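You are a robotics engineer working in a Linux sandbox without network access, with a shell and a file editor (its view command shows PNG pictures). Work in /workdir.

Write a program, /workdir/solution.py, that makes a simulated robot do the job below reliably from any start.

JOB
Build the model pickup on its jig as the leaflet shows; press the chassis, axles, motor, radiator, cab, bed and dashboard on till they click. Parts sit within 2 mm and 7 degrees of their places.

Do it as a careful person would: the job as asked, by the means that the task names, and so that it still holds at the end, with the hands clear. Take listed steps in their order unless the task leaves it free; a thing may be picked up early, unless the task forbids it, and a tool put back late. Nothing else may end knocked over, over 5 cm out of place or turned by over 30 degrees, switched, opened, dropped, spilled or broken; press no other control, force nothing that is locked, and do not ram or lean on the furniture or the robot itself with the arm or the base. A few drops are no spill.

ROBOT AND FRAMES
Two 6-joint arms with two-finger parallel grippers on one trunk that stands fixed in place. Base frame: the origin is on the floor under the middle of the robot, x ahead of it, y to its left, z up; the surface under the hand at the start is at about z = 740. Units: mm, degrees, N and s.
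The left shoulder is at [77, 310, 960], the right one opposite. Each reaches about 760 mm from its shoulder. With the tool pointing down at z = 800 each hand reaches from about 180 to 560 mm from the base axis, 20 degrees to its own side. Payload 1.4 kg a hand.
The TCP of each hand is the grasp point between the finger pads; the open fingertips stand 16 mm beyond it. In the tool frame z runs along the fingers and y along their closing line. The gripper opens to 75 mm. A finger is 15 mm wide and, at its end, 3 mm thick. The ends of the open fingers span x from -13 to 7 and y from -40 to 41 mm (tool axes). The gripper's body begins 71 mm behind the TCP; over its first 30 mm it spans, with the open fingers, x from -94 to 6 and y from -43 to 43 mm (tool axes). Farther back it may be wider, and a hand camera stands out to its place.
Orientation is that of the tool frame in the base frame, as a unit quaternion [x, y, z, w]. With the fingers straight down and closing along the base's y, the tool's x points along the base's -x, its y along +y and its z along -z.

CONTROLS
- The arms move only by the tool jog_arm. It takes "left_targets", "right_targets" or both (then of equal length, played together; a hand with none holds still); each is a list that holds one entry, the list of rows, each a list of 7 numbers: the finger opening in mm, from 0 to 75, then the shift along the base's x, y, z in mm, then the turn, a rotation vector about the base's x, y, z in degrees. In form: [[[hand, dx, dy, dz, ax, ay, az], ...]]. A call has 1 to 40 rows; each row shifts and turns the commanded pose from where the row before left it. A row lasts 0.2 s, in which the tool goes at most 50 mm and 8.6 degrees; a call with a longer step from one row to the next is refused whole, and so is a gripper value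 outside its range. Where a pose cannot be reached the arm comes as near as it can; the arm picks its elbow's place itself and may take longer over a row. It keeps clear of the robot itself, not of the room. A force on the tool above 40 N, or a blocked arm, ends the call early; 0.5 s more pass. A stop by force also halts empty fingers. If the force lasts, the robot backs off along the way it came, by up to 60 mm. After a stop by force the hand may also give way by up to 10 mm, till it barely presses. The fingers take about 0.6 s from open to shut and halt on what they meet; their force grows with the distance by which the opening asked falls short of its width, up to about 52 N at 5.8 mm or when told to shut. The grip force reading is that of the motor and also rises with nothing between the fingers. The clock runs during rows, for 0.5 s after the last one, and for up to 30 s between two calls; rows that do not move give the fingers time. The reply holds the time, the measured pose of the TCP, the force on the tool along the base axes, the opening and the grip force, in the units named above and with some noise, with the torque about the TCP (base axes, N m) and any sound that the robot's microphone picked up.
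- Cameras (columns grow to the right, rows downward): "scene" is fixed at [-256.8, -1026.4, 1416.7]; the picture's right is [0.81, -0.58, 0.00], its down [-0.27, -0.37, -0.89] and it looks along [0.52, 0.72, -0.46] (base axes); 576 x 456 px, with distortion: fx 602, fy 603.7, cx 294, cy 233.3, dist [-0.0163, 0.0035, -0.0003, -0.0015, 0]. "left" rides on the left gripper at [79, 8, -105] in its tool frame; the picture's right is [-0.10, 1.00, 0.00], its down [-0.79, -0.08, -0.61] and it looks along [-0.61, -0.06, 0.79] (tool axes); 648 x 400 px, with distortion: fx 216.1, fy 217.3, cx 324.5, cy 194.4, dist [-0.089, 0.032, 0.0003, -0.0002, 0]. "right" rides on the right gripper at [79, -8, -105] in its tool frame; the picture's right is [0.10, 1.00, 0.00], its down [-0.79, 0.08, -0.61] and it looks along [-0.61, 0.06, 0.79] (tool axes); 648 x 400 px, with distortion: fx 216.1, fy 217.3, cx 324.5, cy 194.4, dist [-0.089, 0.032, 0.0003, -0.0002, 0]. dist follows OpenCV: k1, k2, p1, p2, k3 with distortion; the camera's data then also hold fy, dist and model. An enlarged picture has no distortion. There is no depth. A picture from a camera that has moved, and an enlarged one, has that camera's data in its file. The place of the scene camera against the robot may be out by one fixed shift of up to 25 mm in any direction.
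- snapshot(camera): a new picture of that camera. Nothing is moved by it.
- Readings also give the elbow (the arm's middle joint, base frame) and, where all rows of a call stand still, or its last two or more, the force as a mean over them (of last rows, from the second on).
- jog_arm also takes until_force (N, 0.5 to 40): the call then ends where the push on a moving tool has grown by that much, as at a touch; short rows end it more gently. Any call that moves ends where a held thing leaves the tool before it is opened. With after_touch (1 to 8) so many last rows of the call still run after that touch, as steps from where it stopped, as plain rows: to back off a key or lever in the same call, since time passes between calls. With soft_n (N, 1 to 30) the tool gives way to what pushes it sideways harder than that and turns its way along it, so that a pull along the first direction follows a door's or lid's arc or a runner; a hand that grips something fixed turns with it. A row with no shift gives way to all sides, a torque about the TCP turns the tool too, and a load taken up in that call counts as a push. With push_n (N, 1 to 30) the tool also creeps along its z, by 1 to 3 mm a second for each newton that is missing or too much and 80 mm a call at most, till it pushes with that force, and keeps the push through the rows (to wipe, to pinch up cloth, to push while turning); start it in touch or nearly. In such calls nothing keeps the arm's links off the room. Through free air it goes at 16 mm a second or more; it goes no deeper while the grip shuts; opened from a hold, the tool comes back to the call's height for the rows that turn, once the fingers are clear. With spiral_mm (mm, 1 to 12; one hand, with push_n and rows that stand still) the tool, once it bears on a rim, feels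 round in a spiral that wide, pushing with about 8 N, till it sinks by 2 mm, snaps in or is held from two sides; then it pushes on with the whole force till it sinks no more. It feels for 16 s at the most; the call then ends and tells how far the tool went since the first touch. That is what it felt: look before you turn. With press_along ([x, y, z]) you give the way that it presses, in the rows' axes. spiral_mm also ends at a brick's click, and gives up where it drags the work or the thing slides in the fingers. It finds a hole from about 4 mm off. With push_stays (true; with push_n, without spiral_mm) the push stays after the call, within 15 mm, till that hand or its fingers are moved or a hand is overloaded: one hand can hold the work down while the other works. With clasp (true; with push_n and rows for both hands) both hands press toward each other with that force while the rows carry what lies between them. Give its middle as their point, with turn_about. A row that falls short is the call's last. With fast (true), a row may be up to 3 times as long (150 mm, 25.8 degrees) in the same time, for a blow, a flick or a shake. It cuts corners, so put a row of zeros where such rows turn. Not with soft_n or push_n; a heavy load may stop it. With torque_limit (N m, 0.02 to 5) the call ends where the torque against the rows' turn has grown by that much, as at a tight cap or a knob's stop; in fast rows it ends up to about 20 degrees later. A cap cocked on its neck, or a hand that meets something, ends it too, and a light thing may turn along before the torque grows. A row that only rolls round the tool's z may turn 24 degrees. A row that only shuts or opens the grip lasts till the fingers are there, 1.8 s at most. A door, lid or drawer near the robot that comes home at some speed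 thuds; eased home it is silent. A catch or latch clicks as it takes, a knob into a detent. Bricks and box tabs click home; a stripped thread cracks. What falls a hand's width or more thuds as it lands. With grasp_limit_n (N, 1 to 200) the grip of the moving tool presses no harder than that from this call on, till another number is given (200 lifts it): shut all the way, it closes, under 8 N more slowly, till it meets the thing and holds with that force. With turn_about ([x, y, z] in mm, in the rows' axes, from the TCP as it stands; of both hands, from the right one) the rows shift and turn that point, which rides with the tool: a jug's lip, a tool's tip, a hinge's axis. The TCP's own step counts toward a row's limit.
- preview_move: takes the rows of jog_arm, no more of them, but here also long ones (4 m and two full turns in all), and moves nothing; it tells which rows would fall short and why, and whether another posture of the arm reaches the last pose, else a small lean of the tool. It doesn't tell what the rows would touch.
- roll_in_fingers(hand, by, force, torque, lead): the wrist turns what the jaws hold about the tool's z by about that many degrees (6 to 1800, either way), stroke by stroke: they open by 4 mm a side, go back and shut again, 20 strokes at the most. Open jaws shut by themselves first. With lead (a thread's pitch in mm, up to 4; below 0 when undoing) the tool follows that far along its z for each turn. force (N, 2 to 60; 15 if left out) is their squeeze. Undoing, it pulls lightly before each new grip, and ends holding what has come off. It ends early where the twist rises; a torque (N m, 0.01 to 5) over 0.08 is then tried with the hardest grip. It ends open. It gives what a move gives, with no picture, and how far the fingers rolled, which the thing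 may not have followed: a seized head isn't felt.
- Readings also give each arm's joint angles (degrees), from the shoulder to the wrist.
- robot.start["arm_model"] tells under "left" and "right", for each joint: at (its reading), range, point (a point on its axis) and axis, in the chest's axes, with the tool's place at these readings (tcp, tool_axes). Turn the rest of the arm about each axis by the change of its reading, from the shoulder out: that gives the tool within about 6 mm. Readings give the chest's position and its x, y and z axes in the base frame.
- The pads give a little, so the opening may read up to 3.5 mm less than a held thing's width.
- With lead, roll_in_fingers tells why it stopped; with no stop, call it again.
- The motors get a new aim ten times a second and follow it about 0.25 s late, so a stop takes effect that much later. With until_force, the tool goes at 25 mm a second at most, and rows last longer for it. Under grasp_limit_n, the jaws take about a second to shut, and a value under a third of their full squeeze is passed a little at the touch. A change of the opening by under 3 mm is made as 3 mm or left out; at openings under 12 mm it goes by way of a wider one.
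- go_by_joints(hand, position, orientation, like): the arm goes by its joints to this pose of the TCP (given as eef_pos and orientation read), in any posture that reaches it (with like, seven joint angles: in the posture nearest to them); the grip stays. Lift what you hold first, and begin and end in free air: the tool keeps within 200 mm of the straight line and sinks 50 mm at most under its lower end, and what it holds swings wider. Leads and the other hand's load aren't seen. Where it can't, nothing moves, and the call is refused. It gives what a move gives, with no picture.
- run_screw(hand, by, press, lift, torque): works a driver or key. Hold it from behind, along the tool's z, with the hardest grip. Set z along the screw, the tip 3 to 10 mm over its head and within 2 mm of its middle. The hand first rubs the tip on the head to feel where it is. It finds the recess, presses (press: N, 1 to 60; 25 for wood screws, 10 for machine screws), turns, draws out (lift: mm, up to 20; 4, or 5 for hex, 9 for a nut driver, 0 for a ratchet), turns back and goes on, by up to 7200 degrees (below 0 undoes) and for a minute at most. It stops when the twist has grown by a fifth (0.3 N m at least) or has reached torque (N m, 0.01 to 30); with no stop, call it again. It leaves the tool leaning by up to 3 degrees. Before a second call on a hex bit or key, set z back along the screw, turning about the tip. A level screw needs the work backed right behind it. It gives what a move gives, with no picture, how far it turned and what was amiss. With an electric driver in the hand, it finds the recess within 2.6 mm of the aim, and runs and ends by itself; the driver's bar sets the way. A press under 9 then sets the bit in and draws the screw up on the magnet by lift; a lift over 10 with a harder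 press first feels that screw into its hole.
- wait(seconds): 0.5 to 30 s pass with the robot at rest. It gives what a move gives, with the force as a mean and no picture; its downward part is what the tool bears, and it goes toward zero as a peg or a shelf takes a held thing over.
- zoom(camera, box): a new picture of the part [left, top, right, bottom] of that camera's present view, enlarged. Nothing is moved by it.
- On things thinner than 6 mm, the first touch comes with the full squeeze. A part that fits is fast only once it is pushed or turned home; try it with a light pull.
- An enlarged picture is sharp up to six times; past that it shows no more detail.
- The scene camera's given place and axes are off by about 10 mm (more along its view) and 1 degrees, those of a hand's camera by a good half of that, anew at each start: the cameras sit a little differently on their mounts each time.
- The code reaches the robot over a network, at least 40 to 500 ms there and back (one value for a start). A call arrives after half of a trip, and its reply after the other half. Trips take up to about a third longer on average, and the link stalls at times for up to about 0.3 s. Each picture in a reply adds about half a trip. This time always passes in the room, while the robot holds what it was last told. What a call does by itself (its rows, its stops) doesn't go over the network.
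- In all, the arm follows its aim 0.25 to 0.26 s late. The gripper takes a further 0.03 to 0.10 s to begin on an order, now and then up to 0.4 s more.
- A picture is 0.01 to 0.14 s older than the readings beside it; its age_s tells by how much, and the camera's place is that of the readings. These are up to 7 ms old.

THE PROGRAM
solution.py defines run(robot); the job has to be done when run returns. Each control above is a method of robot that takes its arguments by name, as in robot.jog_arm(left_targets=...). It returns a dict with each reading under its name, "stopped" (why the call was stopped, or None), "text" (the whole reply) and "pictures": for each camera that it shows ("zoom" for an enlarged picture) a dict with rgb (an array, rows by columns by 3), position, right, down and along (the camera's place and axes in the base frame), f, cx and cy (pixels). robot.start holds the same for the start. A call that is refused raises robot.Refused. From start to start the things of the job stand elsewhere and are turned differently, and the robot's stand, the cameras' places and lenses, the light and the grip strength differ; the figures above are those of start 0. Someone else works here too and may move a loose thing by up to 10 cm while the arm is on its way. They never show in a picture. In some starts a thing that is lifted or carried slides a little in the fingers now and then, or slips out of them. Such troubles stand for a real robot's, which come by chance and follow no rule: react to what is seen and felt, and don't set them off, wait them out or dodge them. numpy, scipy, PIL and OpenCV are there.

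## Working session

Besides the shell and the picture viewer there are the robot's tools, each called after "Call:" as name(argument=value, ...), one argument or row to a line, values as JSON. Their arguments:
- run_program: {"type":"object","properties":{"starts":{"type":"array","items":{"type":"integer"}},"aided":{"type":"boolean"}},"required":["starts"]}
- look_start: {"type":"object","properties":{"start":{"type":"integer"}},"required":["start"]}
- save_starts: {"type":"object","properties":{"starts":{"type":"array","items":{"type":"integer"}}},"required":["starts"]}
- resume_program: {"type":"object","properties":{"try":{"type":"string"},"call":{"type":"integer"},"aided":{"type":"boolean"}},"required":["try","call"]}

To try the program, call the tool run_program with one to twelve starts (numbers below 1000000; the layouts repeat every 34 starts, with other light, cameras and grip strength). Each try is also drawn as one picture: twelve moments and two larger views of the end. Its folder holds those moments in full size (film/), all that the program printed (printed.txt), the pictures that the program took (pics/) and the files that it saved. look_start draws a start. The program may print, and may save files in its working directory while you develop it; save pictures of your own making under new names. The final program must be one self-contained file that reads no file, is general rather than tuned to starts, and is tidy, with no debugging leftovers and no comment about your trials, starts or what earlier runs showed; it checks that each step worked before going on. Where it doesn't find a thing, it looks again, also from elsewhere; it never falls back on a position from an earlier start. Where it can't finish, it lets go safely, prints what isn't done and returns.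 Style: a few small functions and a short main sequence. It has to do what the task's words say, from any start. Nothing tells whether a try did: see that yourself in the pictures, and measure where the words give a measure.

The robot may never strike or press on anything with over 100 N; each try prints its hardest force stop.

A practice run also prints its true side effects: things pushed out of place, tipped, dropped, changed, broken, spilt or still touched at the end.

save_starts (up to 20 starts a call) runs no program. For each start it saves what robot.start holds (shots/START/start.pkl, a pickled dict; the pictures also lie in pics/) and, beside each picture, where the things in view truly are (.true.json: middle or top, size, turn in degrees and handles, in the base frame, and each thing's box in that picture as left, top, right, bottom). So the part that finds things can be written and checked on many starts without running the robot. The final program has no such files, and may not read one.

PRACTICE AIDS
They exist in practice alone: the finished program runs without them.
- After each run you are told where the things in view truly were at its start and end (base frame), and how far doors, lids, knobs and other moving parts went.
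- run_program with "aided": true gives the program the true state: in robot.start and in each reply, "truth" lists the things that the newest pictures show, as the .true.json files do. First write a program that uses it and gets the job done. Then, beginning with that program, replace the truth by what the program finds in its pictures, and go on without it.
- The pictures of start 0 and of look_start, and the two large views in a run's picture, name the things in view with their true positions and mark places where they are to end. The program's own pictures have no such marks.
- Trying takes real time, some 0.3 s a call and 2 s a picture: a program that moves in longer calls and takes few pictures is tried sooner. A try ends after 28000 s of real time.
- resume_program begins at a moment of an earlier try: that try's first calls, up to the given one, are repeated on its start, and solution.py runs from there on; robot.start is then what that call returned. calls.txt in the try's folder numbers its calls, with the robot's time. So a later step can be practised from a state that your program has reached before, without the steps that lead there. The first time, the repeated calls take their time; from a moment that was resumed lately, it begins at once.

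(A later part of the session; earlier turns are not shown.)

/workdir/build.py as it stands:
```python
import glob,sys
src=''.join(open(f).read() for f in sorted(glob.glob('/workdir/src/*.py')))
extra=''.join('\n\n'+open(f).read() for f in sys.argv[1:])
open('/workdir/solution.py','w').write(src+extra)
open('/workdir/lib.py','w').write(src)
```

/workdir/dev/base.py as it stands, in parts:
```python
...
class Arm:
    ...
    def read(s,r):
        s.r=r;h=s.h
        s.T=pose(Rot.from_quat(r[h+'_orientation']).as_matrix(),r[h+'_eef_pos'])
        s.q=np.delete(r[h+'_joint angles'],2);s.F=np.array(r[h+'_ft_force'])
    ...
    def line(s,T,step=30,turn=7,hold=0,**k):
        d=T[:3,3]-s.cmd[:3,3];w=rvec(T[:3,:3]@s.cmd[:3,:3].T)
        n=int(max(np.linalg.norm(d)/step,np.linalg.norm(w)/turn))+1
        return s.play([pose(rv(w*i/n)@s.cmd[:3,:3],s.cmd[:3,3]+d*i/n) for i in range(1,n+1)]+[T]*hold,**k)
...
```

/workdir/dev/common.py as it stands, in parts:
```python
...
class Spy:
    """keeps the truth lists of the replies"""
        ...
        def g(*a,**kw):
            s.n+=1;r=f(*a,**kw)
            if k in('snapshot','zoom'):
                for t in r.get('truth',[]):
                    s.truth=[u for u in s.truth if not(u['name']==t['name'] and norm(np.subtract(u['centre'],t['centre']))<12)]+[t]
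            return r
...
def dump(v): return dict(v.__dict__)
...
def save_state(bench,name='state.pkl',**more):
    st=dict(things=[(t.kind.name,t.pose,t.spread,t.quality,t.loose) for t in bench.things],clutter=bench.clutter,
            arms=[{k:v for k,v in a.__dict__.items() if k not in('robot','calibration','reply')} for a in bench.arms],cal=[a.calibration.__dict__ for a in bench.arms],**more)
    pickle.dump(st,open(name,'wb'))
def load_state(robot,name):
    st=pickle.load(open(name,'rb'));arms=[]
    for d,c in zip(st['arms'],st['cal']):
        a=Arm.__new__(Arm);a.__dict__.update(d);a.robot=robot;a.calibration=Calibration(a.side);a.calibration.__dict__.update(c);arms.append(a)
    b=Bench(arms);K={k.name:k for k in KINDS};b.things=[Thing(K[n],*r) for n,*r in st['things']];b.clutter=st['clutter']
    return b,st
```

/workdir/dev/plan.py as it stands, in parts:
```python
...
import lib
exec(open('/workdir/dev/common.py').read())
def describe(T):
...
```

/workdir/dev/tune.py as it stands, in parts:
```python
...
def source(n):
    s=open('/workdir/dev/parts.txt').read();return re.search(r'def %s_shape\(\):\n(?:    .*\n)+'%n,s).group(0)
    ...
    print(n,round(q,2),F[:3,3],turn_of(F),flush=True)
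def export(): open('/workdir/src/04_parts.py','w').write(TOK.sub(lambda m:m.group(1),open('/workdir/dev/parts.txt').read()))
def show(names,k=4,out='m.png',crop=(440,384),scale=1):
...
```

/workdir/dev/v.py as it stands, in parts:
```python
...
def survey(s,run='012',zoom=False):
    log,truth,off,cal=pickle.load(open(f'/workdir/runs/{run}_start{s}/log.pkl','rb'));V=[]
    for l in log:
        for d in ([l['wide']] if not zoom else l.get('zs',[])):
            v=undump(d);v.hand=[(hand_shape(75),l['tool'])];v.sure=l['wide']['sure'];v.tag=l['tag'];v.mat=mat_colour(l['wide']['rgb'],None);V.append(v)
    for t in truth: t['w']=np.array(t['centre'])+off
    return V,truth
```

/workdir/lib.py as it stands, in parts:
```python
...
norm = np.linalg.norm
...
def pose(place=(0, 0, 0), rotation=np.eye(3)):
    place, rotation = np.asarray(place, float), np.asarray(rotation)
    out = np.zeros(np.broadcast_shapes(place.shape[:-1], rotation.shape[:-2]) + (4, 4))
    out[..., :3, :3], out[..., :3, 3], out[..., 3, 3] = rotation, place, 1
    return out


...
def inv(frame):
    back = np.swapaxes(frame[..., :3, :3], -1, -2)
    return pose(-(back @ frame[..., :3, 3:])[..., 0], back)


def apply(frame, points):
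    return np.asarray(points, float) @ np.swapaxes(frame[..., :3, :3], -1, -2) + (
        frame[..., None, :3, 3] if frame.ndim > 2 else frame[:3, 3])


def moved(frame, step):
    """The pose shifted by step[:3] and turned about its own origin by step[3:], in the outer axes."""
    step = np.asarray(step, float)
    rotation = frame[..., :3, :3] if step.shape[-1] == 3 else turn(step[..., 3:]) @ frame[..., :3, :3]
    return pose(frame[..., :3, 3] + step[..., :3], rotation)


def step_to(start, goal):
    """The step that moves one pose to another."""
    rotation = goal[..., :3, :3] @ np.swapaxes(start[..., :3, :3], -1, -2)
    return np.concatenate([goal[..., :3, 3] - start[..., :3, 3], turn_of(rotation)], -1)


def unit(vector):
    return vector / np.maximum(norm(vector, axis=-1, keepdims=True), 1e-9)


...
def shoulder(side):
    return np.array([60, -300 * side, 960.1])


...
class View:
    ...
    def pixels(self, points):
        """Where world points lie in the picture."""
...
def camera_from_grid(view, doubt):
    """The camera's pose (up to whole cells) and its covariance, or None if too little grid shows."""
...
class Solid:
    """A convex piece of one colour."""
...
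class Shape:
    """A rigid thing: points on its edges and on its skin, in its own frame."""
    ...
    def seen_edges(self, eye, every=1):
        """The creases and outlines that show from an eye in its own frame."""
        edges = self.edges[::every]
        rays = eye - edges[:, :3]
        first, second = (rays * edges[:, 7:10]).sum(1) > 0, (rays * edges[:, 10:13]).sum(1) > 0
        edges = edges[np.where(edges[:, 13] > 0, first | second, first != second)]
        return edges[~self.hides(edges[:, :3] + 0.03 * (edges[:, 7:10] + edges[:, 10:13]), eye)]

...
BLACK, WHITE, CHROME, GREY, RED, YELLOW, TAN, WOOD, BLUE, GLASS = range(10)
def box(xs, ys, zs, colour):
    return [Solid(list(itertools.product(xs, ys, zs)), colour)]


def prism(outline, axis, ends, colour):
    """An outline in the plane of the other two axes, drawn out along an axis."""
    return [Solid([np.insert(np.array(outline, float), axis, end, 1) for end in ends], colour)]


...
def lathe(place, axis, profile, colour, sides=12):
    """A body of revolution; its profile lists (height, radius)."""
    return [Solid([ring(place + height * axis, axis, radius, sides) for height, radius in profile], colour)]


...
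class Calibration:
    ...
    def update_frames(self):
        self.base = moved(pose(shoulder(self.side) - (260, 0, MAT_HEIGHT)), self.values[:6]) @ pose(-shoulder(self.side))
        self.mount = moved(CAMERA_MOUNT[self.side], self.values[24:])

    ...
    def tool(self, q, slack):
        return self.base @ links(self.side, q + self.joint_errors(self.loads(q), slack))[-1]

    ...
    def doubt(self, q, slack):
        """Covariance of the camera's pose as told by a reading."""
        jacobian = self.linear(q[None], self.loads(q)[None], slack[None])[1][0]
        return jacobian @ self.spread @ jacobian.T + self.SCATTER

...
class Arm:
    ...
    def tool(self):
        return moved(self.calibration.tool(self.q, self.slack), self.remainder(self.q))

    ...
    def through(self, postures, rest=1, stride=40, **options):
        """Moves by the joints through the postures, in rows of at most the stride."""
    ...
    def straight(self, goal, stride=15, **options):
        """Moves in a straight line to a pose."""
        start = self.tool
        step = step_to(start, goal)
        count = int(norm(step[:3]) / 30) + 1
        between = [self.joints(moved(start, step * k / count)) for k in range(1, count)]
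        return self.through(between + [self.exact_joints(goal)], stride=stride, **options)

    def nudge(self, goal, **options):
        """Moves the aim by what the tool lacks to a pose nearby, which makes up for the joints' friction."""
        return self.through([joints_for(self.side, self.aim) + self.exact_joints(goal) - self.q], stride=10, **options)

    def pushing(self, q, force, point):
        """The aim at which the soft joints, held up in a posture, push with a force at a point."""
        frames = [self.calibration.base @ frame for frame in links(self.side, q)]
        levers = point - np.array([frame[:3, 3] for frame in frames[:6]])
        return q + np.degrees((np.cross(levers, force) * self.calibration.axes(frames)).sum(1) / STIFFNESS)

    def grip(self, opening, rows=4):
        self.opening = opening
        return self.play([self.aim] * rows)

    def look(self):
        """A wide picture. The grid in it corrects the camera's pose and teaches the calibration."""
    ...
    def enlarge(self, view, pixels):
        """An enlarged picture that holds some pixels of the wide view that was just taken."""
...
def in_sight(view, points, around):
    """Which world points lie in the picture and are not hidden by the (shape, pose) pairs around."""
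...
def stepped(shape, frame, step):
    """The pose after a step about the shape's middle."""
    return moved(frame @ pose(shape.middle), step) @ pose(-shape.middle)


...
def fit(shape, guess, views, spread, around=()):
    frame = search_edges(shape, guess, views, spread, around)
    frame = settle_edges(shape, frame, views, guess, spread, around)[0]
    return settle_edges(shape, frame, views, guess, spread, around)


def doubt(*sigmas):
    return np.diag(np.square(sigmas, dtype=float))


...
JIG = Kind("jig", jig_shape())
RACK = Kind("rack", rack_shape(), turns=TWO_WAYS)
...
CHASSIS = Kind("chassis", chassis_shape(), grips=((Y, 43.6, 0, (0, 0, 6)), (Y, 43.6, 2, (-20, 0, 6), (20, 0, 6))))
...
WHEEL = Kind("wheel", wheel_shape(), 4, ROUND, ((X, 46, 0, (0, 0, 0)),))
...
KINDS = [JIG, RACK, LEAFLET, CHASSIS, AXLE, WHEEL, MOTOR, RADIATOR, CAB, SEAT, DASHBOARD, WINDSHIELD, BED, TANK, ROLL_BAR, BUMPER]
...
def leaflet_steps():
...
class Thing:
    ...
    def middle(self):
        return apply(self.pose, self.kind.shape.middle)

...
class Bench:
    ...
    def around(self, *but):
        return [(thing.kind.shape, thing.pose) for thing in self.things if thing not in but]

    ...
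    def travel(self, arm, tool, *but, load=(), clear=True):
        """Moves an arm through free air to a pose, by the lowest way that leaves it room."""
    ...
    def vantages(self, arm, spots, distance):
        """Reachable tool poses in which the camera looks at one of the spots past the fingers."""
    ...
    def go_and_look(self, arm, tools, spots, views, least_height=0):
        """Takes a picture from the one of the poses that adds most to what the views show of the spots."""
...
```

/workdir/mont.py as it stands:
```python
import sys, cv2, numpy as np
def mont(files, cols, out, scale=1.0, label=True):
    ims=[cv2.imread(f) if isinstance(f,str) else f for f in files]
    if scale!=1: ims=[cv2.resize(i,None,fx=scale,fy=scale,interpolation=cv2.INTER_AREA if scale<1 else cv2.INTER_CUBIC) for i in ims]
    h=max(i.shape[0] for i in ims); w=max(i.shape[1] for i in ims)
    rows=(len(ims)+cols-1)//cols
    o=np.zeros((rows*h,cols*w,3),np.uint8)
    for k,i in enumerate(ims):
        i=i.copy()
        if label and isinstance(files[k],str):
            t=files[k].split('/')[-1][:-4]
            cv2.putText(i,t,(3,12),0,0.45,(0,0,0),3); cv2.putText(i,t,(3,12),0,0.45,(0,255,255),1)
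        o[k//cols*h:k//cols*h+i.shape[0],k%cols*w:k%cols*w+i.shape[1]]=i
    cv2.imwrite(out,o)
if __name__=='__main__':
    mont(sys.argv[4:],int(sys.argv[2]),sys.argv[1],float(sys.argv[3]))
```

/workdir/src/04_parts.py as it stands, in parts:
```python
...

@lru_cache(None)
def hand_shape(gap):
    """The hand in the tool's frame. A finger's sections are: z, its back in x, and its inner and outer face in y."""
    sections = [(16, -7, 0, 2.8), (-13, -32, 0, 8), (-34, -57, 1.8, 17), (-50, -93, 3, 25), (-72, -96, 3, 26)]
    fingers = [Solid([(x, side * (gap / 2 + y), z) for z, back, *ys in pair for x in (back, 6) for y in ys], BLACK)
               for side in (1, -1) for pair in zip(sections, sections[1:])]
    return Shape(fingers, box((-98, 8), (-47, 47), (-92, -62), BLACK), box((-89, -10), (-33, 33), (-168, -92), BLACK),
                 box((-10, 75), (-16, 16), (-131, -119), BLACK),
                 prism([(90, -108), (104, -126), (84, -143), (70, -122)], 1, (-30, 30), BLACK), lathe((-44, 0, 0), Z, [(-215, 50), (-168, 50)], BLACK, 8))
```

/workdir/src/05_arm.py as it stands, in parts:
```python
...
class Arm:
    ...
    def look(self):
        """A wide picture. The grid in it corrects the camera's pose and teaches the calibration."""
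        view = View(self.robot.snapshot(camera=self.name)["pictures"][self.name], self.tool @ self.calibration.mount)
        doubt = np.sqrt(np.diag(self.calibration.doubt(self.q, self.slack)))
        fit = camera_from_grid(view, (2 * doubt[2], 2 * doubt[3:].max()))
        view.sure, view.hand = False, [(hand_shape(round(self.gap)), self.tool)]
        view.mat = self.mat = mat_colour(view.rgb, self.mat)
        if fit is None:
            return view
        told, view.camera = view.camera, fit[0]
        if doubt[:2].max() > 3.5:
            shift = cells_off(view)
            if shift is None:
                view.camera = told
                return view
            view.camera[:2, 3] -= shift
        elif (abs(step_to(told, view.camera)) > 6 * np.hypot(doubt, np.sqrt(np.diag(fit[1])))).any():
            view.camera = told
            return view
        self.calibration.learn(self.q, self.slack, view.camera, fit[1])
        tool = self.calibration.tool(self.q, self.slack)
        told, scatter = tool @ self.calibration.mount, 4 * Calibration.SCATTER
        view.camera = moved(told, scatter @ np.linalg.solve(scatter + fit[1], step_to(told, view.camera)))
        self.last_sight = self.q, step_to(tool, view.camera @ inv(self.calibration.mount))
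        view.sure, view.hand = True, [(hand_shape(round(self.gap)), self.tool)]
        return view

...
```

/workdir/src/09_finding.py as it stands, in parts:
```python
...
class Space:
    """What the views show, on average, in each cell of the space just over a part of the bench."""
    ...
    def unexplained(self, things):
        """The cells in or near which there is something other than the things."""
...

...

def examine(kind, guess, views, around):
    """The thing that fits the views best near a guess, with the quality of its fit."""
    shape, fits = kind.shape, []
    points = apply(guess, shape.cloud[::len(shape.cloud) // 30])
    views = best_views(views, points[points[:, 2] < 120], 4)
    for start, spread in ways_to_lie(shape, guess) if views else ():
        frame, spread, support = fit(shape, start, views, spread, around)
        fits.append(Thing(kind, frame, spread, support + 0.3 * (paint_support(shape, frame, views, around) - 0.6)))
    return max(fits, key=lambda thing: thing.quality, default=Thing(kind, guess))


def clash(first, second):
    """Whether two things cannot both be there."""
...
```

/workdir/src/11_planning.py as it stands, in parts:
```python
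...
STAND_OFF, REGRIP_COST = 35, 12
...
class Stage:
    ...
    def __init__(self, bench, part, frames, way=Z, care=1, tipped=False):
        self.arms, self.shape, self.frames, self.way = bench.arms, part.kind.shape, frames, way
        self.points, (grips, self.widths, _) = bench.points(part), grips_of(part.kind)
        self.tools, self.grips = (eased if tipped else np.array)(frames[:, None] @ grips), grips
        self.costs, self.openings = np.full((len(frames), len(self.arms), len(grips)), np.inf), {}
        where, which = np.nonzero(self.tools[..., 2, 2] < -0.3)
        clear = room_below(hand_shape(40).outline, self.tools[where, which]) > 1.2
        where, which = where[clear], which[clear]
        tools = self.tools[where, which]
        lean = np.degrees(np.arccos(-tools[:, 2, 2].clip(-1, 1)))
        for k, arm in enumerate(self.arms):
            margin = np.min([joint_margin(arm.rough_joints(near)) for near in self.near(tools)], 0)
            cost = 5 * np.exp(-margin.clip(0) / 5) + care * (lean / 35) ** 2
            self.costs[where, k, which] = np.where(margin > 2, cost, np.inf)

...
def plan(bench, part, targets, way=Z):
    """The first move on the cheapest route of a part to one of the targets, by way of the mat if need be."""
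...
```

```bash
cd /workdir && python - <<'E'
p='src/11_planning.py';s=open(p).read()
s=s.replace("care * (lean / 35) ** 2","care * ((lean / 35) ** 2 + (lean / 45) ** 4)")
open(p,'w').write(s)
E
cat > src/12_handling.py <<'E'


# ---------------------------------------------------------------- looking closely

def close_up(arm, view, shape, frame, margin=8):
    """An enlarged picture of a shape, from where the view was just taken."""
    points = shape.outline + margin * unit(shape.outline - shape.middle)
    return arm.enlarge(view, view.pixels(apply(frame, points)))


def look_closely(bench, thing, count):
    """Wide and enlarged pictures of a thing from so many sides, taken by the nearer arm if it can."""
    wide, close = [], []
    for arm in sorted(bench.arms, key=lambda arm: norm(apply(arm.calibration.base, shoulder(arm.side)) - thing.middle)):
        tools = bench.vantages(arm, [thing.middle], 140 + thing.kind.shape.radius) if len(wide) < count else ()
        for _ in range(count - len(wide) if len(tools) else 0):
            view = bench.go_and_look(arm, tools, [thing.middle], wide)
            if view and view.sure:
                wide.append(view)
                close.append(close_up(arm, view, thing.kind.shape, thing.pose))
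    return wide, close


def inspect(bench, part):
    """Makes sure how a loose part lies, also if it has been moved a little; tells whether it is there."""
    kind = part.kind
    for _ in range(3):
        wide, close = look_closely(bench, part, 2)
        space = Space(wide + close, part.middle[:2] - 130, part.middle[:2] + 130)
        others = [thing for thing in bench.things if thing is not part and (thing.kind, kind) != (RACK, WHEEL)]
        guesses = [part.pose] + [guess for _, guess in space.guesses(kind, space.unexplained(others), 3)]
        guesses += [stepped(kind.shape, guess, np.r_[0, 0, 0, 180 * Z]) for guess in guesses if kind is not WHEEL]
        found = [examine(kind, guess, wide + close, bench.around(part), 2) for guess in guesses]
        best = max(found, key=lambda thing: thing.evidence - 99 * any(clash(thing, other) for other in others))
        if best.quality < 0.45:
            return False
        shift = norm(best.middle - part.middle)
        part.pose, part.spread, part.quality = best.pose, best.spread, best.quality
        if shift < 8:
            return True
    return False


def fit_here(bench, arm, thing, spread, around=None):
    """Fits a thing to an enlarged picture taken where the arm is; gives its pose and the share of its edges found."""
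    view = close_up(arm, arm.look(), thing.kind.shape, thing.pose)
    frame, _, support = fit(thing.kind.shape, thing.pose, [view], spread, bench.around(thing))
    return frame, support


def in_axes(frame, *sigmas):
    """A doubt given along a frame's axes, in those of the world."""
    axes = np.kron(np.eye(2), frame[:3, :3])
    return axes @ doubt(*sigmas) @ axes.T


# ---------------------------------------------------------------- handling parts

def pick(bench, part, move):
    """Takes a part up; gives its pose in the tool's frame, or None if it is not in the fingers."""
    arm, part.pose = move.arm, move.source
    arm.opening = move.openings[0]
    bench.travel(arm, part.pose @ move.grip @ pose(-STAND_OFF * Z))
    frame, support = fit_here(bench, arm, part, doubt(1, 1, 0.3, 0.5, 0.5, 1))
    if support < 0.45 or norm(frame[:3, 3] - part.pose[:3, 3]) > 3:
        return None
    part.pose = frame
    arm.straight(part.pose @ move.grip, stride=8, rest=2)
    arm.nudge(part.pose @ move.grip)
    arm.grip(0, 1)
    off = step_to(pose(), inv(arm.tool) @ part.pose @ move.grip) * (1, 0, 1, 0, 1, 0)
    part.pose = arm.tool @ moved(pose(), off) @ inv(move.grip)
    part.pose, support = fit_here(bench, arm, part, in_axes(arm.tool, 0.4, 0.8, 0.4, 0.7, 0.7, 1))
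    held = inv(arm.tool) @ part.pose
    arm.straight(moved(arm.tool, STAND_OFF * Z))
    return held
E
python - <<'E'
p='/workdir/src/09_finding.py';s=open(p).read()
s=s.replace("def examine(kind, guess, views, around):","def examine(kind, guess, views, around, count=4):").replace("points[points[:, 2] < 120], 4)","points[points[:, 2] < 120], count)")
open(p,'w').write(s)
p='/workdir/dev/common.py';s=open(p).read()
s+='''
def overlay(view,things,gamma=0.75,col=(0,255,0)):
    im=(255*(view.rgb[...,::-1]/255)**gamma).astype(np.uint8).copy()
    for k,(shape,frame) in enumerate(things):
        e=shape.seen_edges(apply(inv(frame),view.camera[:3,3]));P=apply(frame,e[:,:3])
        ok=in_sight(view,P,[t for j,t in enumerate(things) if j!=k]);T=e[:,4:7]@frame[:3,:3].T*e[:,3:4]*0.22
        for a,b in zip(view.pixels(P-T)[ok],view.pixels(P+T)[ok]):
            cv2.line(im,tuple((a*16).round().astype(int).tolist()),tuple((b*16).round().astype(int).tolist()),col,1,cv2.LINE_AA,4)
    return np.ascontiguousarray(im[::-1,::-1])
SHOTS=[]
def show(tag,view,things,text=''):
    im=overlay(view,things);name='%03d_%s'%(len(SHOTS),tag.replace(' ','_'))
    for c,w in(((0,0,0),3),((0,255,255),1)): cv2.putText(im,name+' '+text,(3,14),0,.5,c,w)
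    cv2.imwrite(name+'.jpg',im);d={k:v for k,v in view.__dict__.items() if k not in('tones','odds','hand')};d['gap_tool']=[(None,f) for _,f in view.hand]
    SHOTS.append((name,d,[f for _,f in things]));pickle.dump(SHOTS[-1],open(name+'.pkl','wb'))
def kind_of(shape): return [k for k in KINDS if k.shape is shape][0]
def describe(T):
    lean=np.degrees(np.arctan2(T[2,0],-T[2,2]));return '%d/%d'%(round(np.degrees(np.arctan2(-T[1,0],-T[0,0]))),round(-lean))
def watch():
    """saves an overlay for each fit made outside of a search"""
    import sys;g=globals();f0=g['fit'];i0=g['inspect'];l0=g['look_closely'];last=[]
    def f(shape,guess,views,spread,around=()):
        r=f0(shape,guess,views,spread,around);who=sys._getframe(1).f_code.co_name
        if who!='examine':
            if who=='fit_here': who=sys._getframe(2).f_code.co_name
            d=step_to(guess@pose(shape.middle),r[0]@pose(shape.middle));t='q%.2f %s'%(r[2],d.round(1))
            for v in views: show(who+'_'+kind_of(shape).name,v,[(shape,r[0])],t)
            print('   fit',len(SHOTS)-1,who,kind_of(shape).name,t,'' if views[0].sure else 'UNSURE')
        return r
    def l(*a,**k): r=l0(*a,**k);last[:]=r[1];return r
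    def i(bench,part):
        old=part.pose;r=i0(bench,part)
        for v in last: show('inspect_'+part.kind.name,v,[(part.kind.shape,part.pose)],'q%.2f'%part.quality)
        print('   inspect',len(SHOTS)-1,part.kind.name,r,'q%.2f'%part.quality,step_to(old,part.pose).round(1));return r
    g['fit'],g['inspect'],g['look_closely']=f,i,l
'''
open(p,'w').write(s)
E
cat > dev/x7.py <<'E'
def run(robot):
    robot=Spy(robot);b,st=load_state(robot,'/workdir/runs/013_start11/state.pkl');R,L=b.arms;watch()
    jig=[t for t in b.things if t.kind is JIG][0];slot=leaflet_steps()[0];part=[t for t in b.things if t.kind is CHASSIS][0]
    inspect(b,jig);inspect(b,part);goal=jig.pose@slot.place
    m=plan(b,part,goal@CHASSIS.turns);a=m.arm;print(a.name,m.width,m.openings,describe(m.source@m.grip),m.last)
    held=pick(b,part,m);print('gap',a.gap,a.reply['text']);print('held off',step_to(pose(),held@m.grip))
    T=m.target@inv(held)
    b.travel(a,moved(T,22*Z),part,load=[(CHASSIS.shape,held)])
    part.pose=a.tool@held;f,q=fit_here(b,a,part,in_axes(a.tool,1.5,.2,1.5,.3,3,.3))
    a.straight(moved(T,8*Z),stride=5,rest=2);a.look();print('err',step_to(moved(T,8*Z),a.tool));a.nudge(moved(T,8*Z),rest=2);v=a.look();print('err',step_to(moved(T,8*Z),a.tool))
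    show('hover',close_up(a,v,JIG.shape,jig.pose),[(JIG.shape,jig.pose),(CHASSIS.shape,a.tool@held)])
    save_state(b,calls=77+robot.n,held=held,T=T);print('calls',77+robot.n)
    for z in (5,2,0,-2):
        a.nudge(moved(T,z*Z),rest=2);print(z,step_to(T,a.tool),a.force,a.sounds)
    q=a.q
    for F in (4,8,12,16,20,24,28):
        a.through([a.pushing(q,-F*Z,goal[:3,3])],rest=2);print('F',F,step_to(T,a.tool),a.force,a.sounds,a.reply['stopped'])
        if a.sounds: print(a.reply['text']);break
    a.through([a.q],rest=2);a.look();print(step_to(T,a.tool))
    a.grip(m.openings[1],1);a.straight(a.tool@pose(-STAND_OFF*Z));part.pose=goal
    w,c=look_closely(b,part,2);fit(CHASSIS.shape,goal,c,doubt(1,1,1,1,1,1),b.around(part));fit(JIG.shape,jig.pose,c,doubt(1,1,1,1,1,1),b.around(jig))
E
python build.py dev/common.py dev/x7.py
```

```text
(no output)
```

Call:
resume_program(
  try="013_start11",
  call=77,
)

```text
start 11: the program crashed; ended at 153 s after 16 calls; force stops 0; side effects: none; picture: runs/016_start11/film.png
truly, at the start (base frame, mm): chrome truck bumper middle [282.0, 311.0, 754.0], turned 118.0 degrees; whitewall wheel middle [384.0, 311.0, 773.0], turned -90.0 degrees; whitewall wheel middle [430.0, 311.0, 773.0], turned -90.0 degrees; chrome truck bumper middle [302.0, 177.0, 754.0], turned -106.0 degrees; whitewall wheel middle [476.0, 311.0, 773.0], turned -90.0 degrees; whitewall wheel middle [522.0, 311.0, 773.0], turned -90.0 degrees; tan bucket seat middle [249.0, -246.0, 763.0], turned -165.0 degrees; tan bucket seat middle [521.0, 39.0, 763.0], turned -59.0 degrees; chrome windshield middle [398.0, -224.0, 761.0], turned -111.0 degrees; chrome roll bar middle [254.0, -293.0, 769.0], turned 125.0 degrees; white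 fuel tank middle [319.0, -311.0, 760.0], turned 2.0 degrees; black chassis middle [323.0, 10.0, 754.0], turned -90.0 degrees; gray axle middle [372.0, -28.0, 751.0], turned -176.0 degrees; gray axle middle [472.0, 175.0, 751.0], turned 14.0 degrees; yellow truck motor middle [383.0, 205.0, 765.0], turned -90.0 degrees; chrome radiator shell middle [264.0, 28.0, 753.0], turned -141.0 degrees
truly, at the end (base frame, mm): chrome truck bumper middle [282.0, 311.0, 754.0], turned 118.0 degrees; whitewall wheel middle [384.0, 311.0, 773.0], turned -90.0 degrees; chrome truck bumper middle [302.0, 177.0, 754.0], turned -106.0 degrees; whitewall wheel middle [476.0, 311.0, 773.0], turned -90.0 degrees; whitewall wheel middle [522.0, 311.0, 773.0], turned -90.0 degrees; tan bucket seat middle [249.0, -246.0, 763.0], turned -165.0 degrees; tan bucket seat middle [521.0, 39.0, 763.0], turned -59.0 degrees; chrome windshield middle [398.0, -224.0, 761.0], turned -111.0 degrees; chrome roll bar middle [254.0, -293.0, 769.0], turned 125.0 degrees; white fuel tank middle [319.0, -311.0, 760.0], turned 2.0 degrees; black chassis middle [323.0, 10.0, 754.0], turned -90.0 degrees; gray axle middle [372.0, -28.0, 751.0], turned -176.0 degrees; gray axle middle [472.0, 175.0, 751.0], turned 14.0 degrees; yellow truck motor middle [383.0, 205.0, 765.0], turned -90.0 degrees; chrome radiator shell middle [264.0, 28.0, 753.0], turned -141.0 degrees; red truck cab middle [488.0, -153.0, 763.0], turned -44.0 degrees
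   inspect 1 jig True q0.75 [ 0.4  0.1 -0.1 -0.2  0.2 -0.1]
   inspect 3 chassis True q0.79 [ 0.3  0.3  0.2  0.1 -0.1 -0.1]
left 43.6 (52, 58) -90/10 True
   fit 4 pick chassis q0.00 [0. 0. 0. 0. 0. 0.] 
gap 52.1 clock: 152.4
left_eef_pos: [324.2, 22.4, 805.6]
left_orientation: [0.713, 0.694, -0.075, 0.062]
left_ft_force: [0.9, 0.8, 1.4]
left_mean force: [-0.78, 0.7, 1.35]
left_wrist_torque: [0.0, 0.0, 0.01]
left_finger_gap: 52.1
left_gripper_force: 0.2
left_joint angles: [47.3, 33.7, 0.0, 100.8, 38.0, 81.6, -43.7]
left_elbow: [172.9, 178.0, 1180.1]
right_eef_pos: [270.2, -441.9, 993.2]
right_orientation: [-0.021, 0.999, -0.017, 0.039]
right_ft_force: [1.1, 0.1, -0.8]
right_mean force: [0.54, 0.33, -0.78]
right_wrist_torque: [0.0, -0.01, 0.0]
right_finger_gap: 75.0
right_gripper_force: 0.1
right_joint angles: [-29.2, -0.5, 0.0, 101.5, 74.2, 89.4, -31.6]
right_elbow: [75.9, -309.2, 1224.1]
left joints allow a turn about the tool's z of: [70.0, -170.0]
chest position: [-0.1, -0.1, 960.0]
chest axes: [[1.0, 0.0, 0.0], [0.0, 1.0, 0.0], [0.0, 0.0, 1.0]]
Traceback (most recent call last):
  File "solution.py", line 1772, in run
    held=pick(b,part,m);print('gap',a.gap,a.reply['text']);print('held off',step_to(pose(),held@m.grip))
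                                                                                           ~~~~^~~~~~~
ValueError: matmul: Input operand 0 does not have enough dimensions (has 0, gufunc core with signature (n?,k),(k,m?)->(n?,m?) requires 1)
```

```bash
cd /workdir/runs/016_start11 && ls && python ../../mont.py ../../m.png 2 1 000*.jpg 002*.jpg 003*.jpg 004*.jpg
```

```text
000_inspect_jig.jpg
000_inspect_jig.pkl
001_inspect_jig.jpg
001_inspect_jig.pkl
002_inspect_chassis.jpg
002_inspect_chassis.pkl
003_inspect_chassis.jpg
003_inspect_chassis.pkl
004_pick_chassis.jpg
004_pick_chassis.pkl
calls.txt
film
film.png
pics
printed.txt
solution.py
```

View /workdir/m.png

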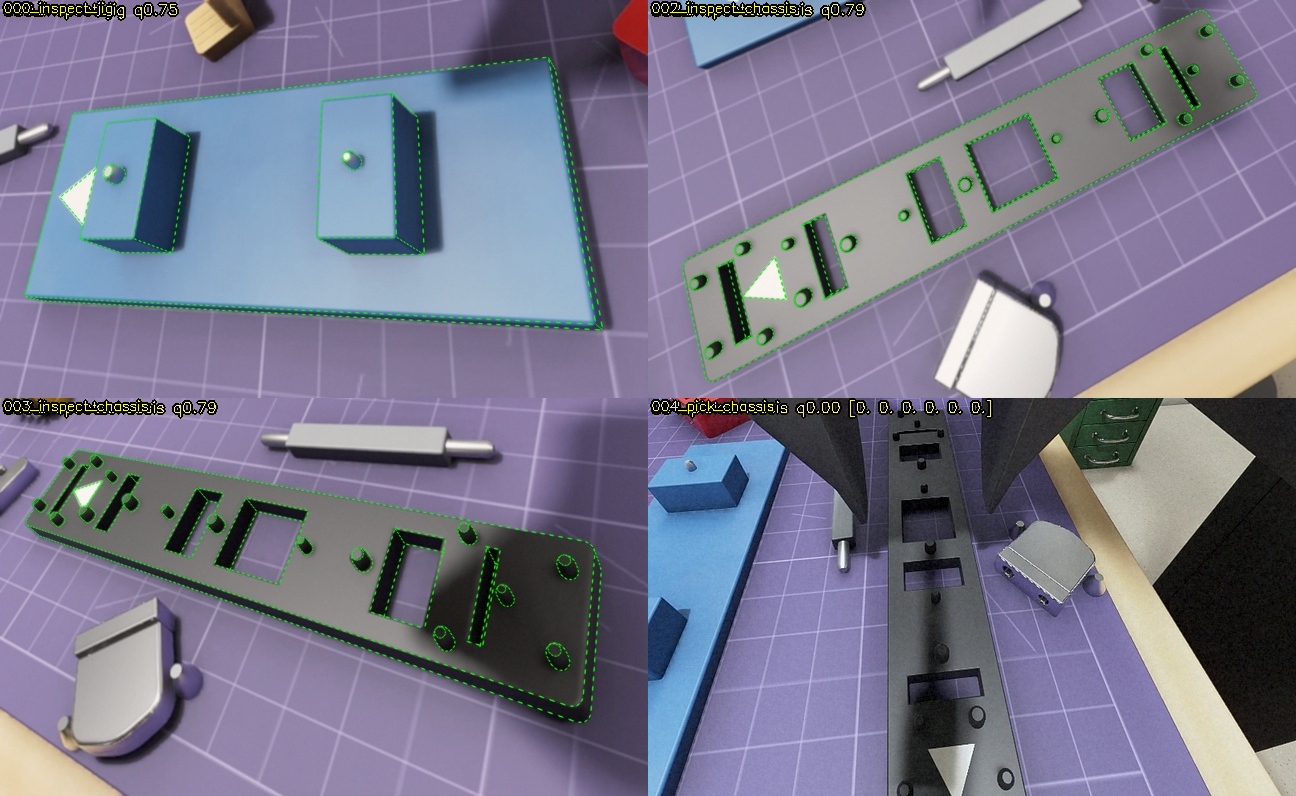

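```bash
cd /workdir && python - <<'E'
p='src/04_parts.py';s=open(p).read()
i=s.index('@lru_cache(None)\ndef hand_shape')
s=s[:i]+'''@lru_cache(None)
def jaws_shape(gap):
    """The jaws in the tool's frame. A finger's sections are: z, its back in x, and its inner and outer face in y."""
    sections = [(16, -7, 0, 2.8), (-13, -32, 0, 8), (-34, -57, 1.8, 17), (-50, -93, 3, 25), (-72, -96, 3, 26)]
    fingers = [Solid([(x, side * (gap / 2 + y), z) for z, back, *ys in pair for x in (back, 6) for y in ys], BLACK)
               for side in (1, -1) for pair in zip(sections, sections[1:])]
    return Shape(fingers, box((-98, 8), (-47, 47), (-92, -62), BLACK))


@lru_cache(None)
def hand_shape(gap):
    """The jaws with their motor, the wrist, and the camera on its rod."""
    return Shape(jaws_shape(gap).solids, box((-89, -10), (-33, 33), (-168, -92), BLACK),
                 lathe((-44, 0, 0), Z, [(-215, 50), (-168, 50)], BLACK, 8), box((-10, 75), (-16, 16), (-131, -119), BLACK),
                 prism([(90, -108), (104, -126), (84, -143), (70, -122)], 1, (-30, 30), BLACK))
'''
open(p,'w').write(s)
p='src/05_arm.py';s=open(p).read()
s=s.replace("[(hand_shape(round(self.gap)), self.tool)]","[(jaws_shape(round(self.gap)), self.tool)]")
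open(p,'w').write(s)
p='dev/v.py';s=open(p).read()
s=s.replace("v.hand=[(hand_shape(75)","v.hand=[(jaws_shape(75)")
open(p,'w').write(s)
E
sed -i "s/print('gap',a.gap,a.reply\['text'\]);/print('gap',a.gap);/; s/print(a.reply\['text'\]);break/print(a.reply['text'][-300:]);break/" dev/x7.py; python build.py dev/common.py dev/x7.py
```

```text
(no output)
```

Call:
resume_program(
  try="013_start11",
  call=77,
)

```text
start 11: the program ran to its end; ended at 198 s after 52 calls; force stops 0; side effects: none; picture: runs/017_start11/film.png
truly, at the start (base frame, mm): chrome truck bumper middle [282.0, 311.0, 754.0], turned 118.0 degrees; whitewall wheel middle [384.0, 311.0, 773.0], turned -90.0 degrees; whitewall wheel middle [430.0, 311.0, 773.0], turned -90.0 degrees; chrome truck bumper middle [302.0, 177.0, 754.0], turned -106.0 degrees; whitewall wheel middle [476.0, 311.0, 773.0], turned -90.0 degrees; whitewall wheel middle [522.0, 311.0, 773.0], turned -90.0 degrees; tan bucket seat middle [249.0, -246.0, 763.0], turned -165.0 degrees; tan bucket seat middle [521.0, 39.0, 763.0], turned -59.0 degrees; chrome windshield middle [398.0, -224.0, 761.0], turned -111.0 degrees; chrome roll bar middle [254.0, -293.0, 769.0], turned 125.0 degrees; white fuel tank middle [319.0, -311.0, 760.0], turned 2.0 degrees; black chassis middle [323.0, 10.0, 754.0], turned -90.0 degrees; gray axle middle [372.0, -28.0, 751.0], turned -176.0 degrees; gray axle middle [472.0, 175.0, 751.0], turned 14.0 degrees; yellow truck motor middle [383.0, 205.0, 765.0], turned -90.0 degrees; chrome radiator shell middle [264.0, 28.0, 753.0], turned -141.0 degrees
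truly, at the end (base frame, mm): chrome truck bumper middle [282.0, 311.0, 754.0], turned 118.0 degrees; whitewall wheel middle [384.0, 311.0, 773.0], turned -90.0 degrees; whitewall wheel middle [430.0, 311.0, 773.0], turned -90.0 degrees; chrome truck bumper middle [302.0, 177.0, 754.0], turned -106.0 degrees; whitewall wheel middle [476.0, 311.0, 773.0], turned -90.0 degrees; whitewall wheel middle [522.0, 311.0, 773.0], turned -90.0 degrees; tan bucket seat middle [249.0, -246.0, 763.0], turned -165.0 degrees; tan bucket seat middle [521.0, 39.0, 763.0], turned -59.0 degrees; chrome windshield middle [398.0, -224.0, 761.0], turned -111.0 degrees; chrome roll bar middle [254.0, -293.0, 769.0], turned 125.0 degrees; white fuel tank middle [319.0, -311.0, 760.0], turned 2.0 degrees; black chassis middle [453.0, 10.0, 786.0], turned -90.0 degrees; gray axle middle [372.0, -28.0, 751.0], turned -176.0 degrees; gray axle middle [472.0, 175.0, 751.0], turned 14.0 degrees; yellow truck motor middle [383.0, 205.0, 765.0], turned -90.0 degrees; chrome radiator shell middle [264.0, 28.0, 753.0], turned -141.0 degrees
   inspect 1 jig True q0.75 [ 0.4  0.2 -0.  -0.1  0.1 -0.1]
   inspect 3 chassis True q0.80 [ 0.3  0.5  0.   0.1 -0.1 -0.1]
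left 43.6 (52, 58) -90/10 True
   fit 4 pick chassis q0.78 [-0.4 -0.7  0.1  0.   0.1 -0. ] 
   fit 5 pick chassis q0.76 [ 0.5 -0.4  0.4  0.1 -0.1 -0.1] 
gap 43.1
held off [ 1.08  0.21  0.08 -0.12  0.12  0.13]
   fit 6 run chassis q0.80 [-0.   0.2  0.2  0.1 -0.   0. ] 
err [-0.34  0.72  1.72 -0.01 -0.16  0.15]
err [-0.14  0.54  0.45  0.   -0.15  0.18]
calls 107
5 [ 0.12 -0.06  4.09  0.17  0.29 -0.17] [-3.9   2.73  0.15] []
2 [-0.22 -0.02  1.65  0.02  0.16  0.  ] [ 4.32 -2.95  2.31] []
0 [-0.24  0.03  1.63 -0.06  0.09 -0.01] [ 3.69 -2.5   2.01] []
-2 [-0.42  0.07  1.54 -0.15  0.01 -0.07] [ 5.23 -3.53  3.33] []
F 4 [-1.25  0.09  1.04 -0.31  0.01 -0.05] [ 6.39 -3.72  4.26] [] None
F 8 [-1.37 -0.1  -0.44 -0.39  0.09 -0.08] [ 4.94 -2.64  8.66] [] None
F 12 [-1.74 -0.06 -1.11 -0.39  0.24 -0.12] [ 4.82 -3.25 12.3 ] [] None
F 16 [-1.85  0.75 -2.03 -0.38  0.25 -0.09] [ 4.41 -3.23 16.58] [] None
F 20 [-1.99  0.59 -3.75 -0.47  0.17 -0.12] [-0.65  0.4  18.62] [] None
F 24 [-2.36  0.82 -4.06 -0.33  0.32 -0.1 ] [-1.29  0.87 22.09] [] None
F 28 [-3.97  2.16 -6.32 -0.09  0.58 -0.05] [-0.34  0.05 25.16] [] None
[-0.54 -0.15 -0.65 -1.05 -0.52 -0.08]
   fit 9 run chassis q0.74 [-0.2  0.2  0.3 -0.1 -0.1 -0.1] 
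   fit 11 run jig q0.70 [ 0.   0.2 -0.1 -0.1  0.2 -0.1]
```

```bash
cd /workdir/runs/017_start11 && grep -ic click calls.txt printed.txt; sed -n '103,122p' calls.txt | cut -c1-200; python ../../mont.py ../../m.png 2 1 005*.jpg 006*.jpg 007*.jpg 009*.jpg
```

```text
calls.txt:0
printed.txt:0
103 165.7 s jog_arm
104 165.9 s snapshot
105 167.2 s jog_arm
106 167.4 s snapshot
107 167.6 s zoom
108 169.0 s jog_arm
109 170.3 s jog_arm
110 171.5 s jog_arm
111 172.8 s jog_arm
112 174.0 s jog_arm
113 175.3 s jog_arm
114 176.5 s jog_arm
115 177.8 s jog_arm
116 179.0 s jog_arm
117 180.3 s jog_arm
118 181.5 s jog_arm
119 183.2 s jog_arm
120 183.3 s snapshot
121 184.5 s jog_arm
122 186.1 s jog_arm
```

View /workdir/m.png

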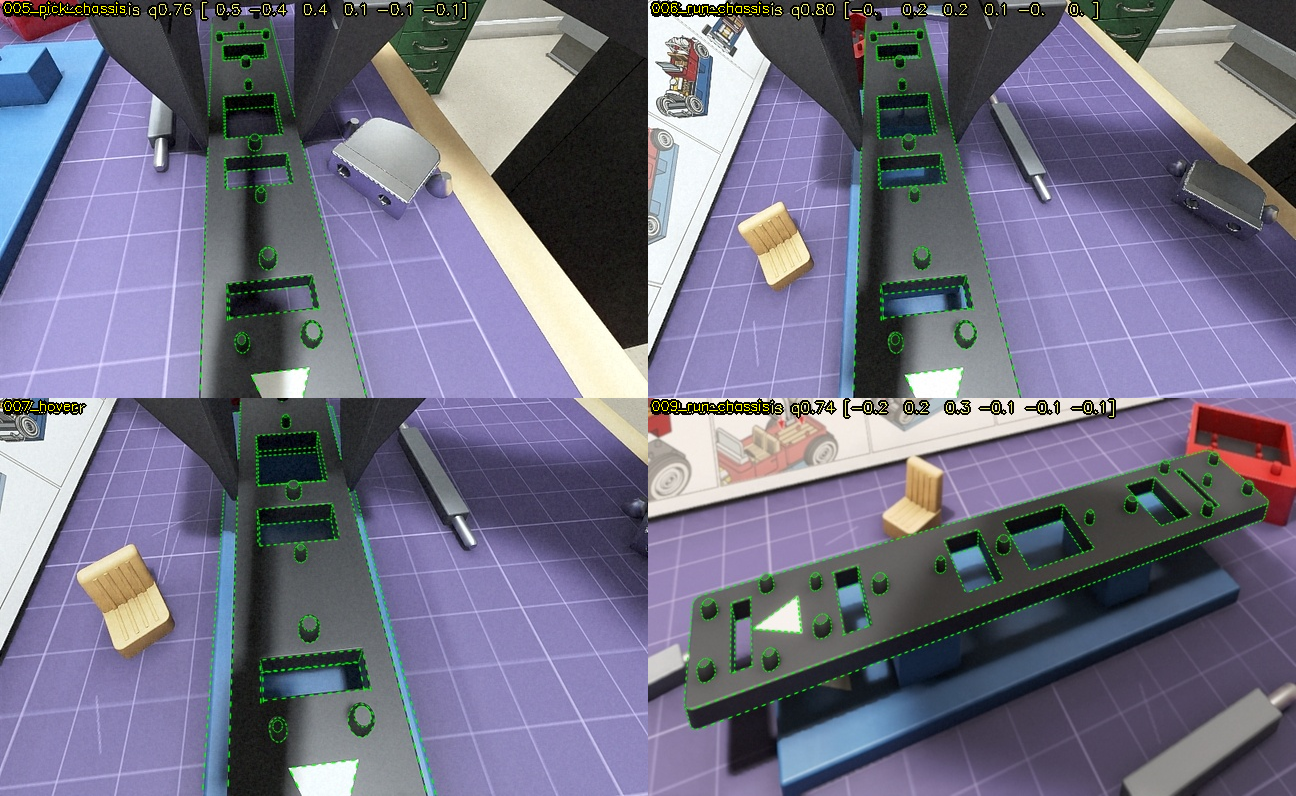

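```bash
cd /workdir && cat >> dev/common.py <<'E'
def odd(r):
    return [l for l in r['text'].splitlines() if not l.startswith(('left_','right_','clock','chest','left joints','right joints'))]
E
cat > dev/x8.py <<'E'
def run(robot):
    robot=Spy(robot);b,st=load_state(robot,'/workdir/runs/017_start11/state.pkl');R,L=b.arms;a=L;T=st['T'];held=st['held'];goal=T@held
    def rep(tag):
        e=step_to(T,a.tool);o=odd(a.reply);a2=(a.last_sight,list(a.calibration.sights),a.calibration.values.copy());v=a.look();s=step_to(T,v.camera@inv(a.calibration.mount))
        fit_=camera_from_grid(v,(3,1));s=step_to(T,fit_[0]@inv(a.calibration.mount))
        a.last_sight,a.calibration.sights,a.calibration.values=a2;a.calibration.update_frames()
        print(tag,'enc',e[:3],'seen',s,a.force,o)
    for z in (5,2,0,-2):
        a.nudge(moved(T,z*Z),rest=2);rep(z)
    q=a.q
    for F in (3,6,9,12,16,22,28,0):
        a.through([a.pushing(q,-F*Z,goal[:3,3])],rest=2);rep('F%d'%F)
    for F in (3,6,9):
        a.through([a.pushing(q,F*Z,goal[:3,3])],rest=2);rep('pull%d'%F)
E
python build.py dev/common.py dev/x8.py
```

```text
(no output)
```

Call:
resume_program(
  try="017_start11",
  call=107,
)

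```text
start 11: the program ran to its end; ended at 191 s after 30 calls; force stops 0; side effects: tr chassis is still touched; picture: runs/018_start11/film.png
truly, at the start (base frame, mm): chrome truck bumper middle [282.0, 311.0, 754.0], turned 118.0 degrees; whitewall wheel middle [384.0, 311.0, 773.0], turned -90.0 degrees; whitewall wheel middle [430.0, 311.0, 773.0], turned -90.0 degrees; chrome truck bumper middle [302.0, 177.0, 754.0], turned -106.0 degrees; whitewall wheel middle [476.0, 311.0, 773.0], turned -90.0 degrees; whitewall wheel middle [522.0, 311.0, 773.0], turned -90.0 degrees; tan bucket seat middle [249.0, -246.0, 763.0], turned -165.0 degrees; tan bucket seat middle [521.0, 39.0, 763.0], turned -59.0 degrees; chrome windshield middle [398.0, -224.0, 761.0], turned -111.0 degrees; chrome roll bar middle [254.0, -293.0, 769.0], turned 125.0 degrees; white fuel tank middle [319.0, -311.0, 760.0], turned 2.0 degrees; black chassis middle [323.0, 10.0, 754.0], turned -90.0 degrees; gray axle middle [372.0, -28.0, 751.0], turned -176.0 degrees; gray axle middle [472.0, 175.0, 751.0], turned 14.0 degrees; yellow truck motor middle [383.0, 205.0, 765.0], turned -90.0 degrees; chrome radiator shell middle [264.0, 28.0, 753.0], turned -141.0 degrees
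truly, at the end (base frame, mm): chrome truck bumper middle [282.0, 311.0, 754.0], turned 118.0 degrees; whitewall wheel middle [384.0, 311.0, 773.0], turned -90.0 degrees; whitewall wheel middle [430.0, 311.0, 773.0], turned -90.0 degrees; chrome truck bumper middle [302.0, 177.0, 754.0], turned -106.0 degrees; whitewall wheel middle [476.0, 311.0, 773.0], turned -90.0 degrees; whitewall wheel middle [522.0, 311.0, 773.0], turned -90.0 degrees; tan bucket seat middle [249.0, -246.0, 763.0], turned -165.0 degrees; tan bucket seat middle [521.0, 39.0, 763.0], turned -59.0 degrees; chrome windshield middle [398.0, -224.0, 761.0], turned -111.0 degrees; chrome roll bar middle [254.0, -293.0, 769.0], turned 125.0 degrees; white fuel tank middle [319.0, -311.0, 760.0], turned 2.0 degrees; black chassis middle [453.0, 10.0, 786.0], turned -90.0 degrees; gray axle middle [372.0, -28.0, 751.0], turned -176.0 degrees; gray axle middle [472.0, 175.0, 751.0], turned 14.0 degrees; yellow truck motor middle [383.0, 205.0, 765.0], turned -90.0 degrees; chrome radiator shell middle [264.0, 28.0, 753.0], turned -141.0 degrees
5 enc [-0.23 -0.09  3.19] seen [-0.18 -0.16  3.6   0.07  0.25 -0.14] [-0.77  0.19  0.26] []
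2 enc [ 0.24 -0.32  1.71] seen [-0.16 -0.22  1.67 -0.05  0.14 -0.08] [ 3.33 -2.38  0.4 ] []
0 enc [-0.18  0.11  1.94] seen [-0.37 -0.1   1.87 -0.18 -0.02 -0.07] [ 5.26 -4.26  1.38] []
-2 enc [-0.33 -0.18  1.64] seen [-0.4  -0.09  1.82 -0.17 -0.01 -0.04] [-3.44  2.12  2.42] []
F3 enc [-1.   -0.23  1.44] seen [-0.69 -0.02  1.72 -0.47 -0.04 -0.07] [ 3.31 -1.56  2.76] []
F6 enc [-1.53 -0.44  0.43] seen [-0.7  -0.02  1.14 -0.62 -0.   -0.09] [ 5.35 -2.82  5.75] []
F9 enc [-1.69 -0.17 -0.57] seen [-0.71  0.04  0.69 -0.71 -0.08 -0.07] [ 4.33 -3.    8.39] []
F12 enc [-1.81 -0.06 -1.02] seen [-0.68  0.05  0.63 -0.7  -0.03 -0.06] [ 0.06 -0.12 11.18] []
F16 enc [-2.54  0.33 -1.88] seen [-0.7   0.05  0.55 -0.73 -0.09 -0.06] [ 2.38 -1.21 15.6 ] []
F22 enc [-2.51  0.22 -3.93] seen [-0.45 -0.17 -0.53 -0.83 -0.21 -0.04] [-0.07 -0.09 20.37] ['heard: snap']
F28 enc [-4.37  1.85 -6.02] seen [-0.44 -0.18 -0.58 -0.79 -0.18 -0.04] [ 0.17 -0.22 25.14] []
F0 enc [-0.13 -0.24 -0.59] seen [-0.46 -0.17 -0.56 -0.79 -0.19 -0.04] [ 2.46 -2.38 -0.11] []
pull3 enc [-0.09 -0.47 -0.12] seen [-0.49 -0.16 -0.57 -0.84 -0.27 -0.04] [ 2.85 -1.5  -3.15] []
pull6 enc [-0.03 -0.53  0.54] seen [-0.47 -0.17 -0.51 -0.77 -0.16 -0.04] [-6.93  4.91 -7.94] []
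pull9 enc [ 0.19 -0.77  1.2 ] seen [-0.47 -0.21 -0.57 -0.72 -0.19 -0.05] [ 4.29 -2.43 -9.11] []
```

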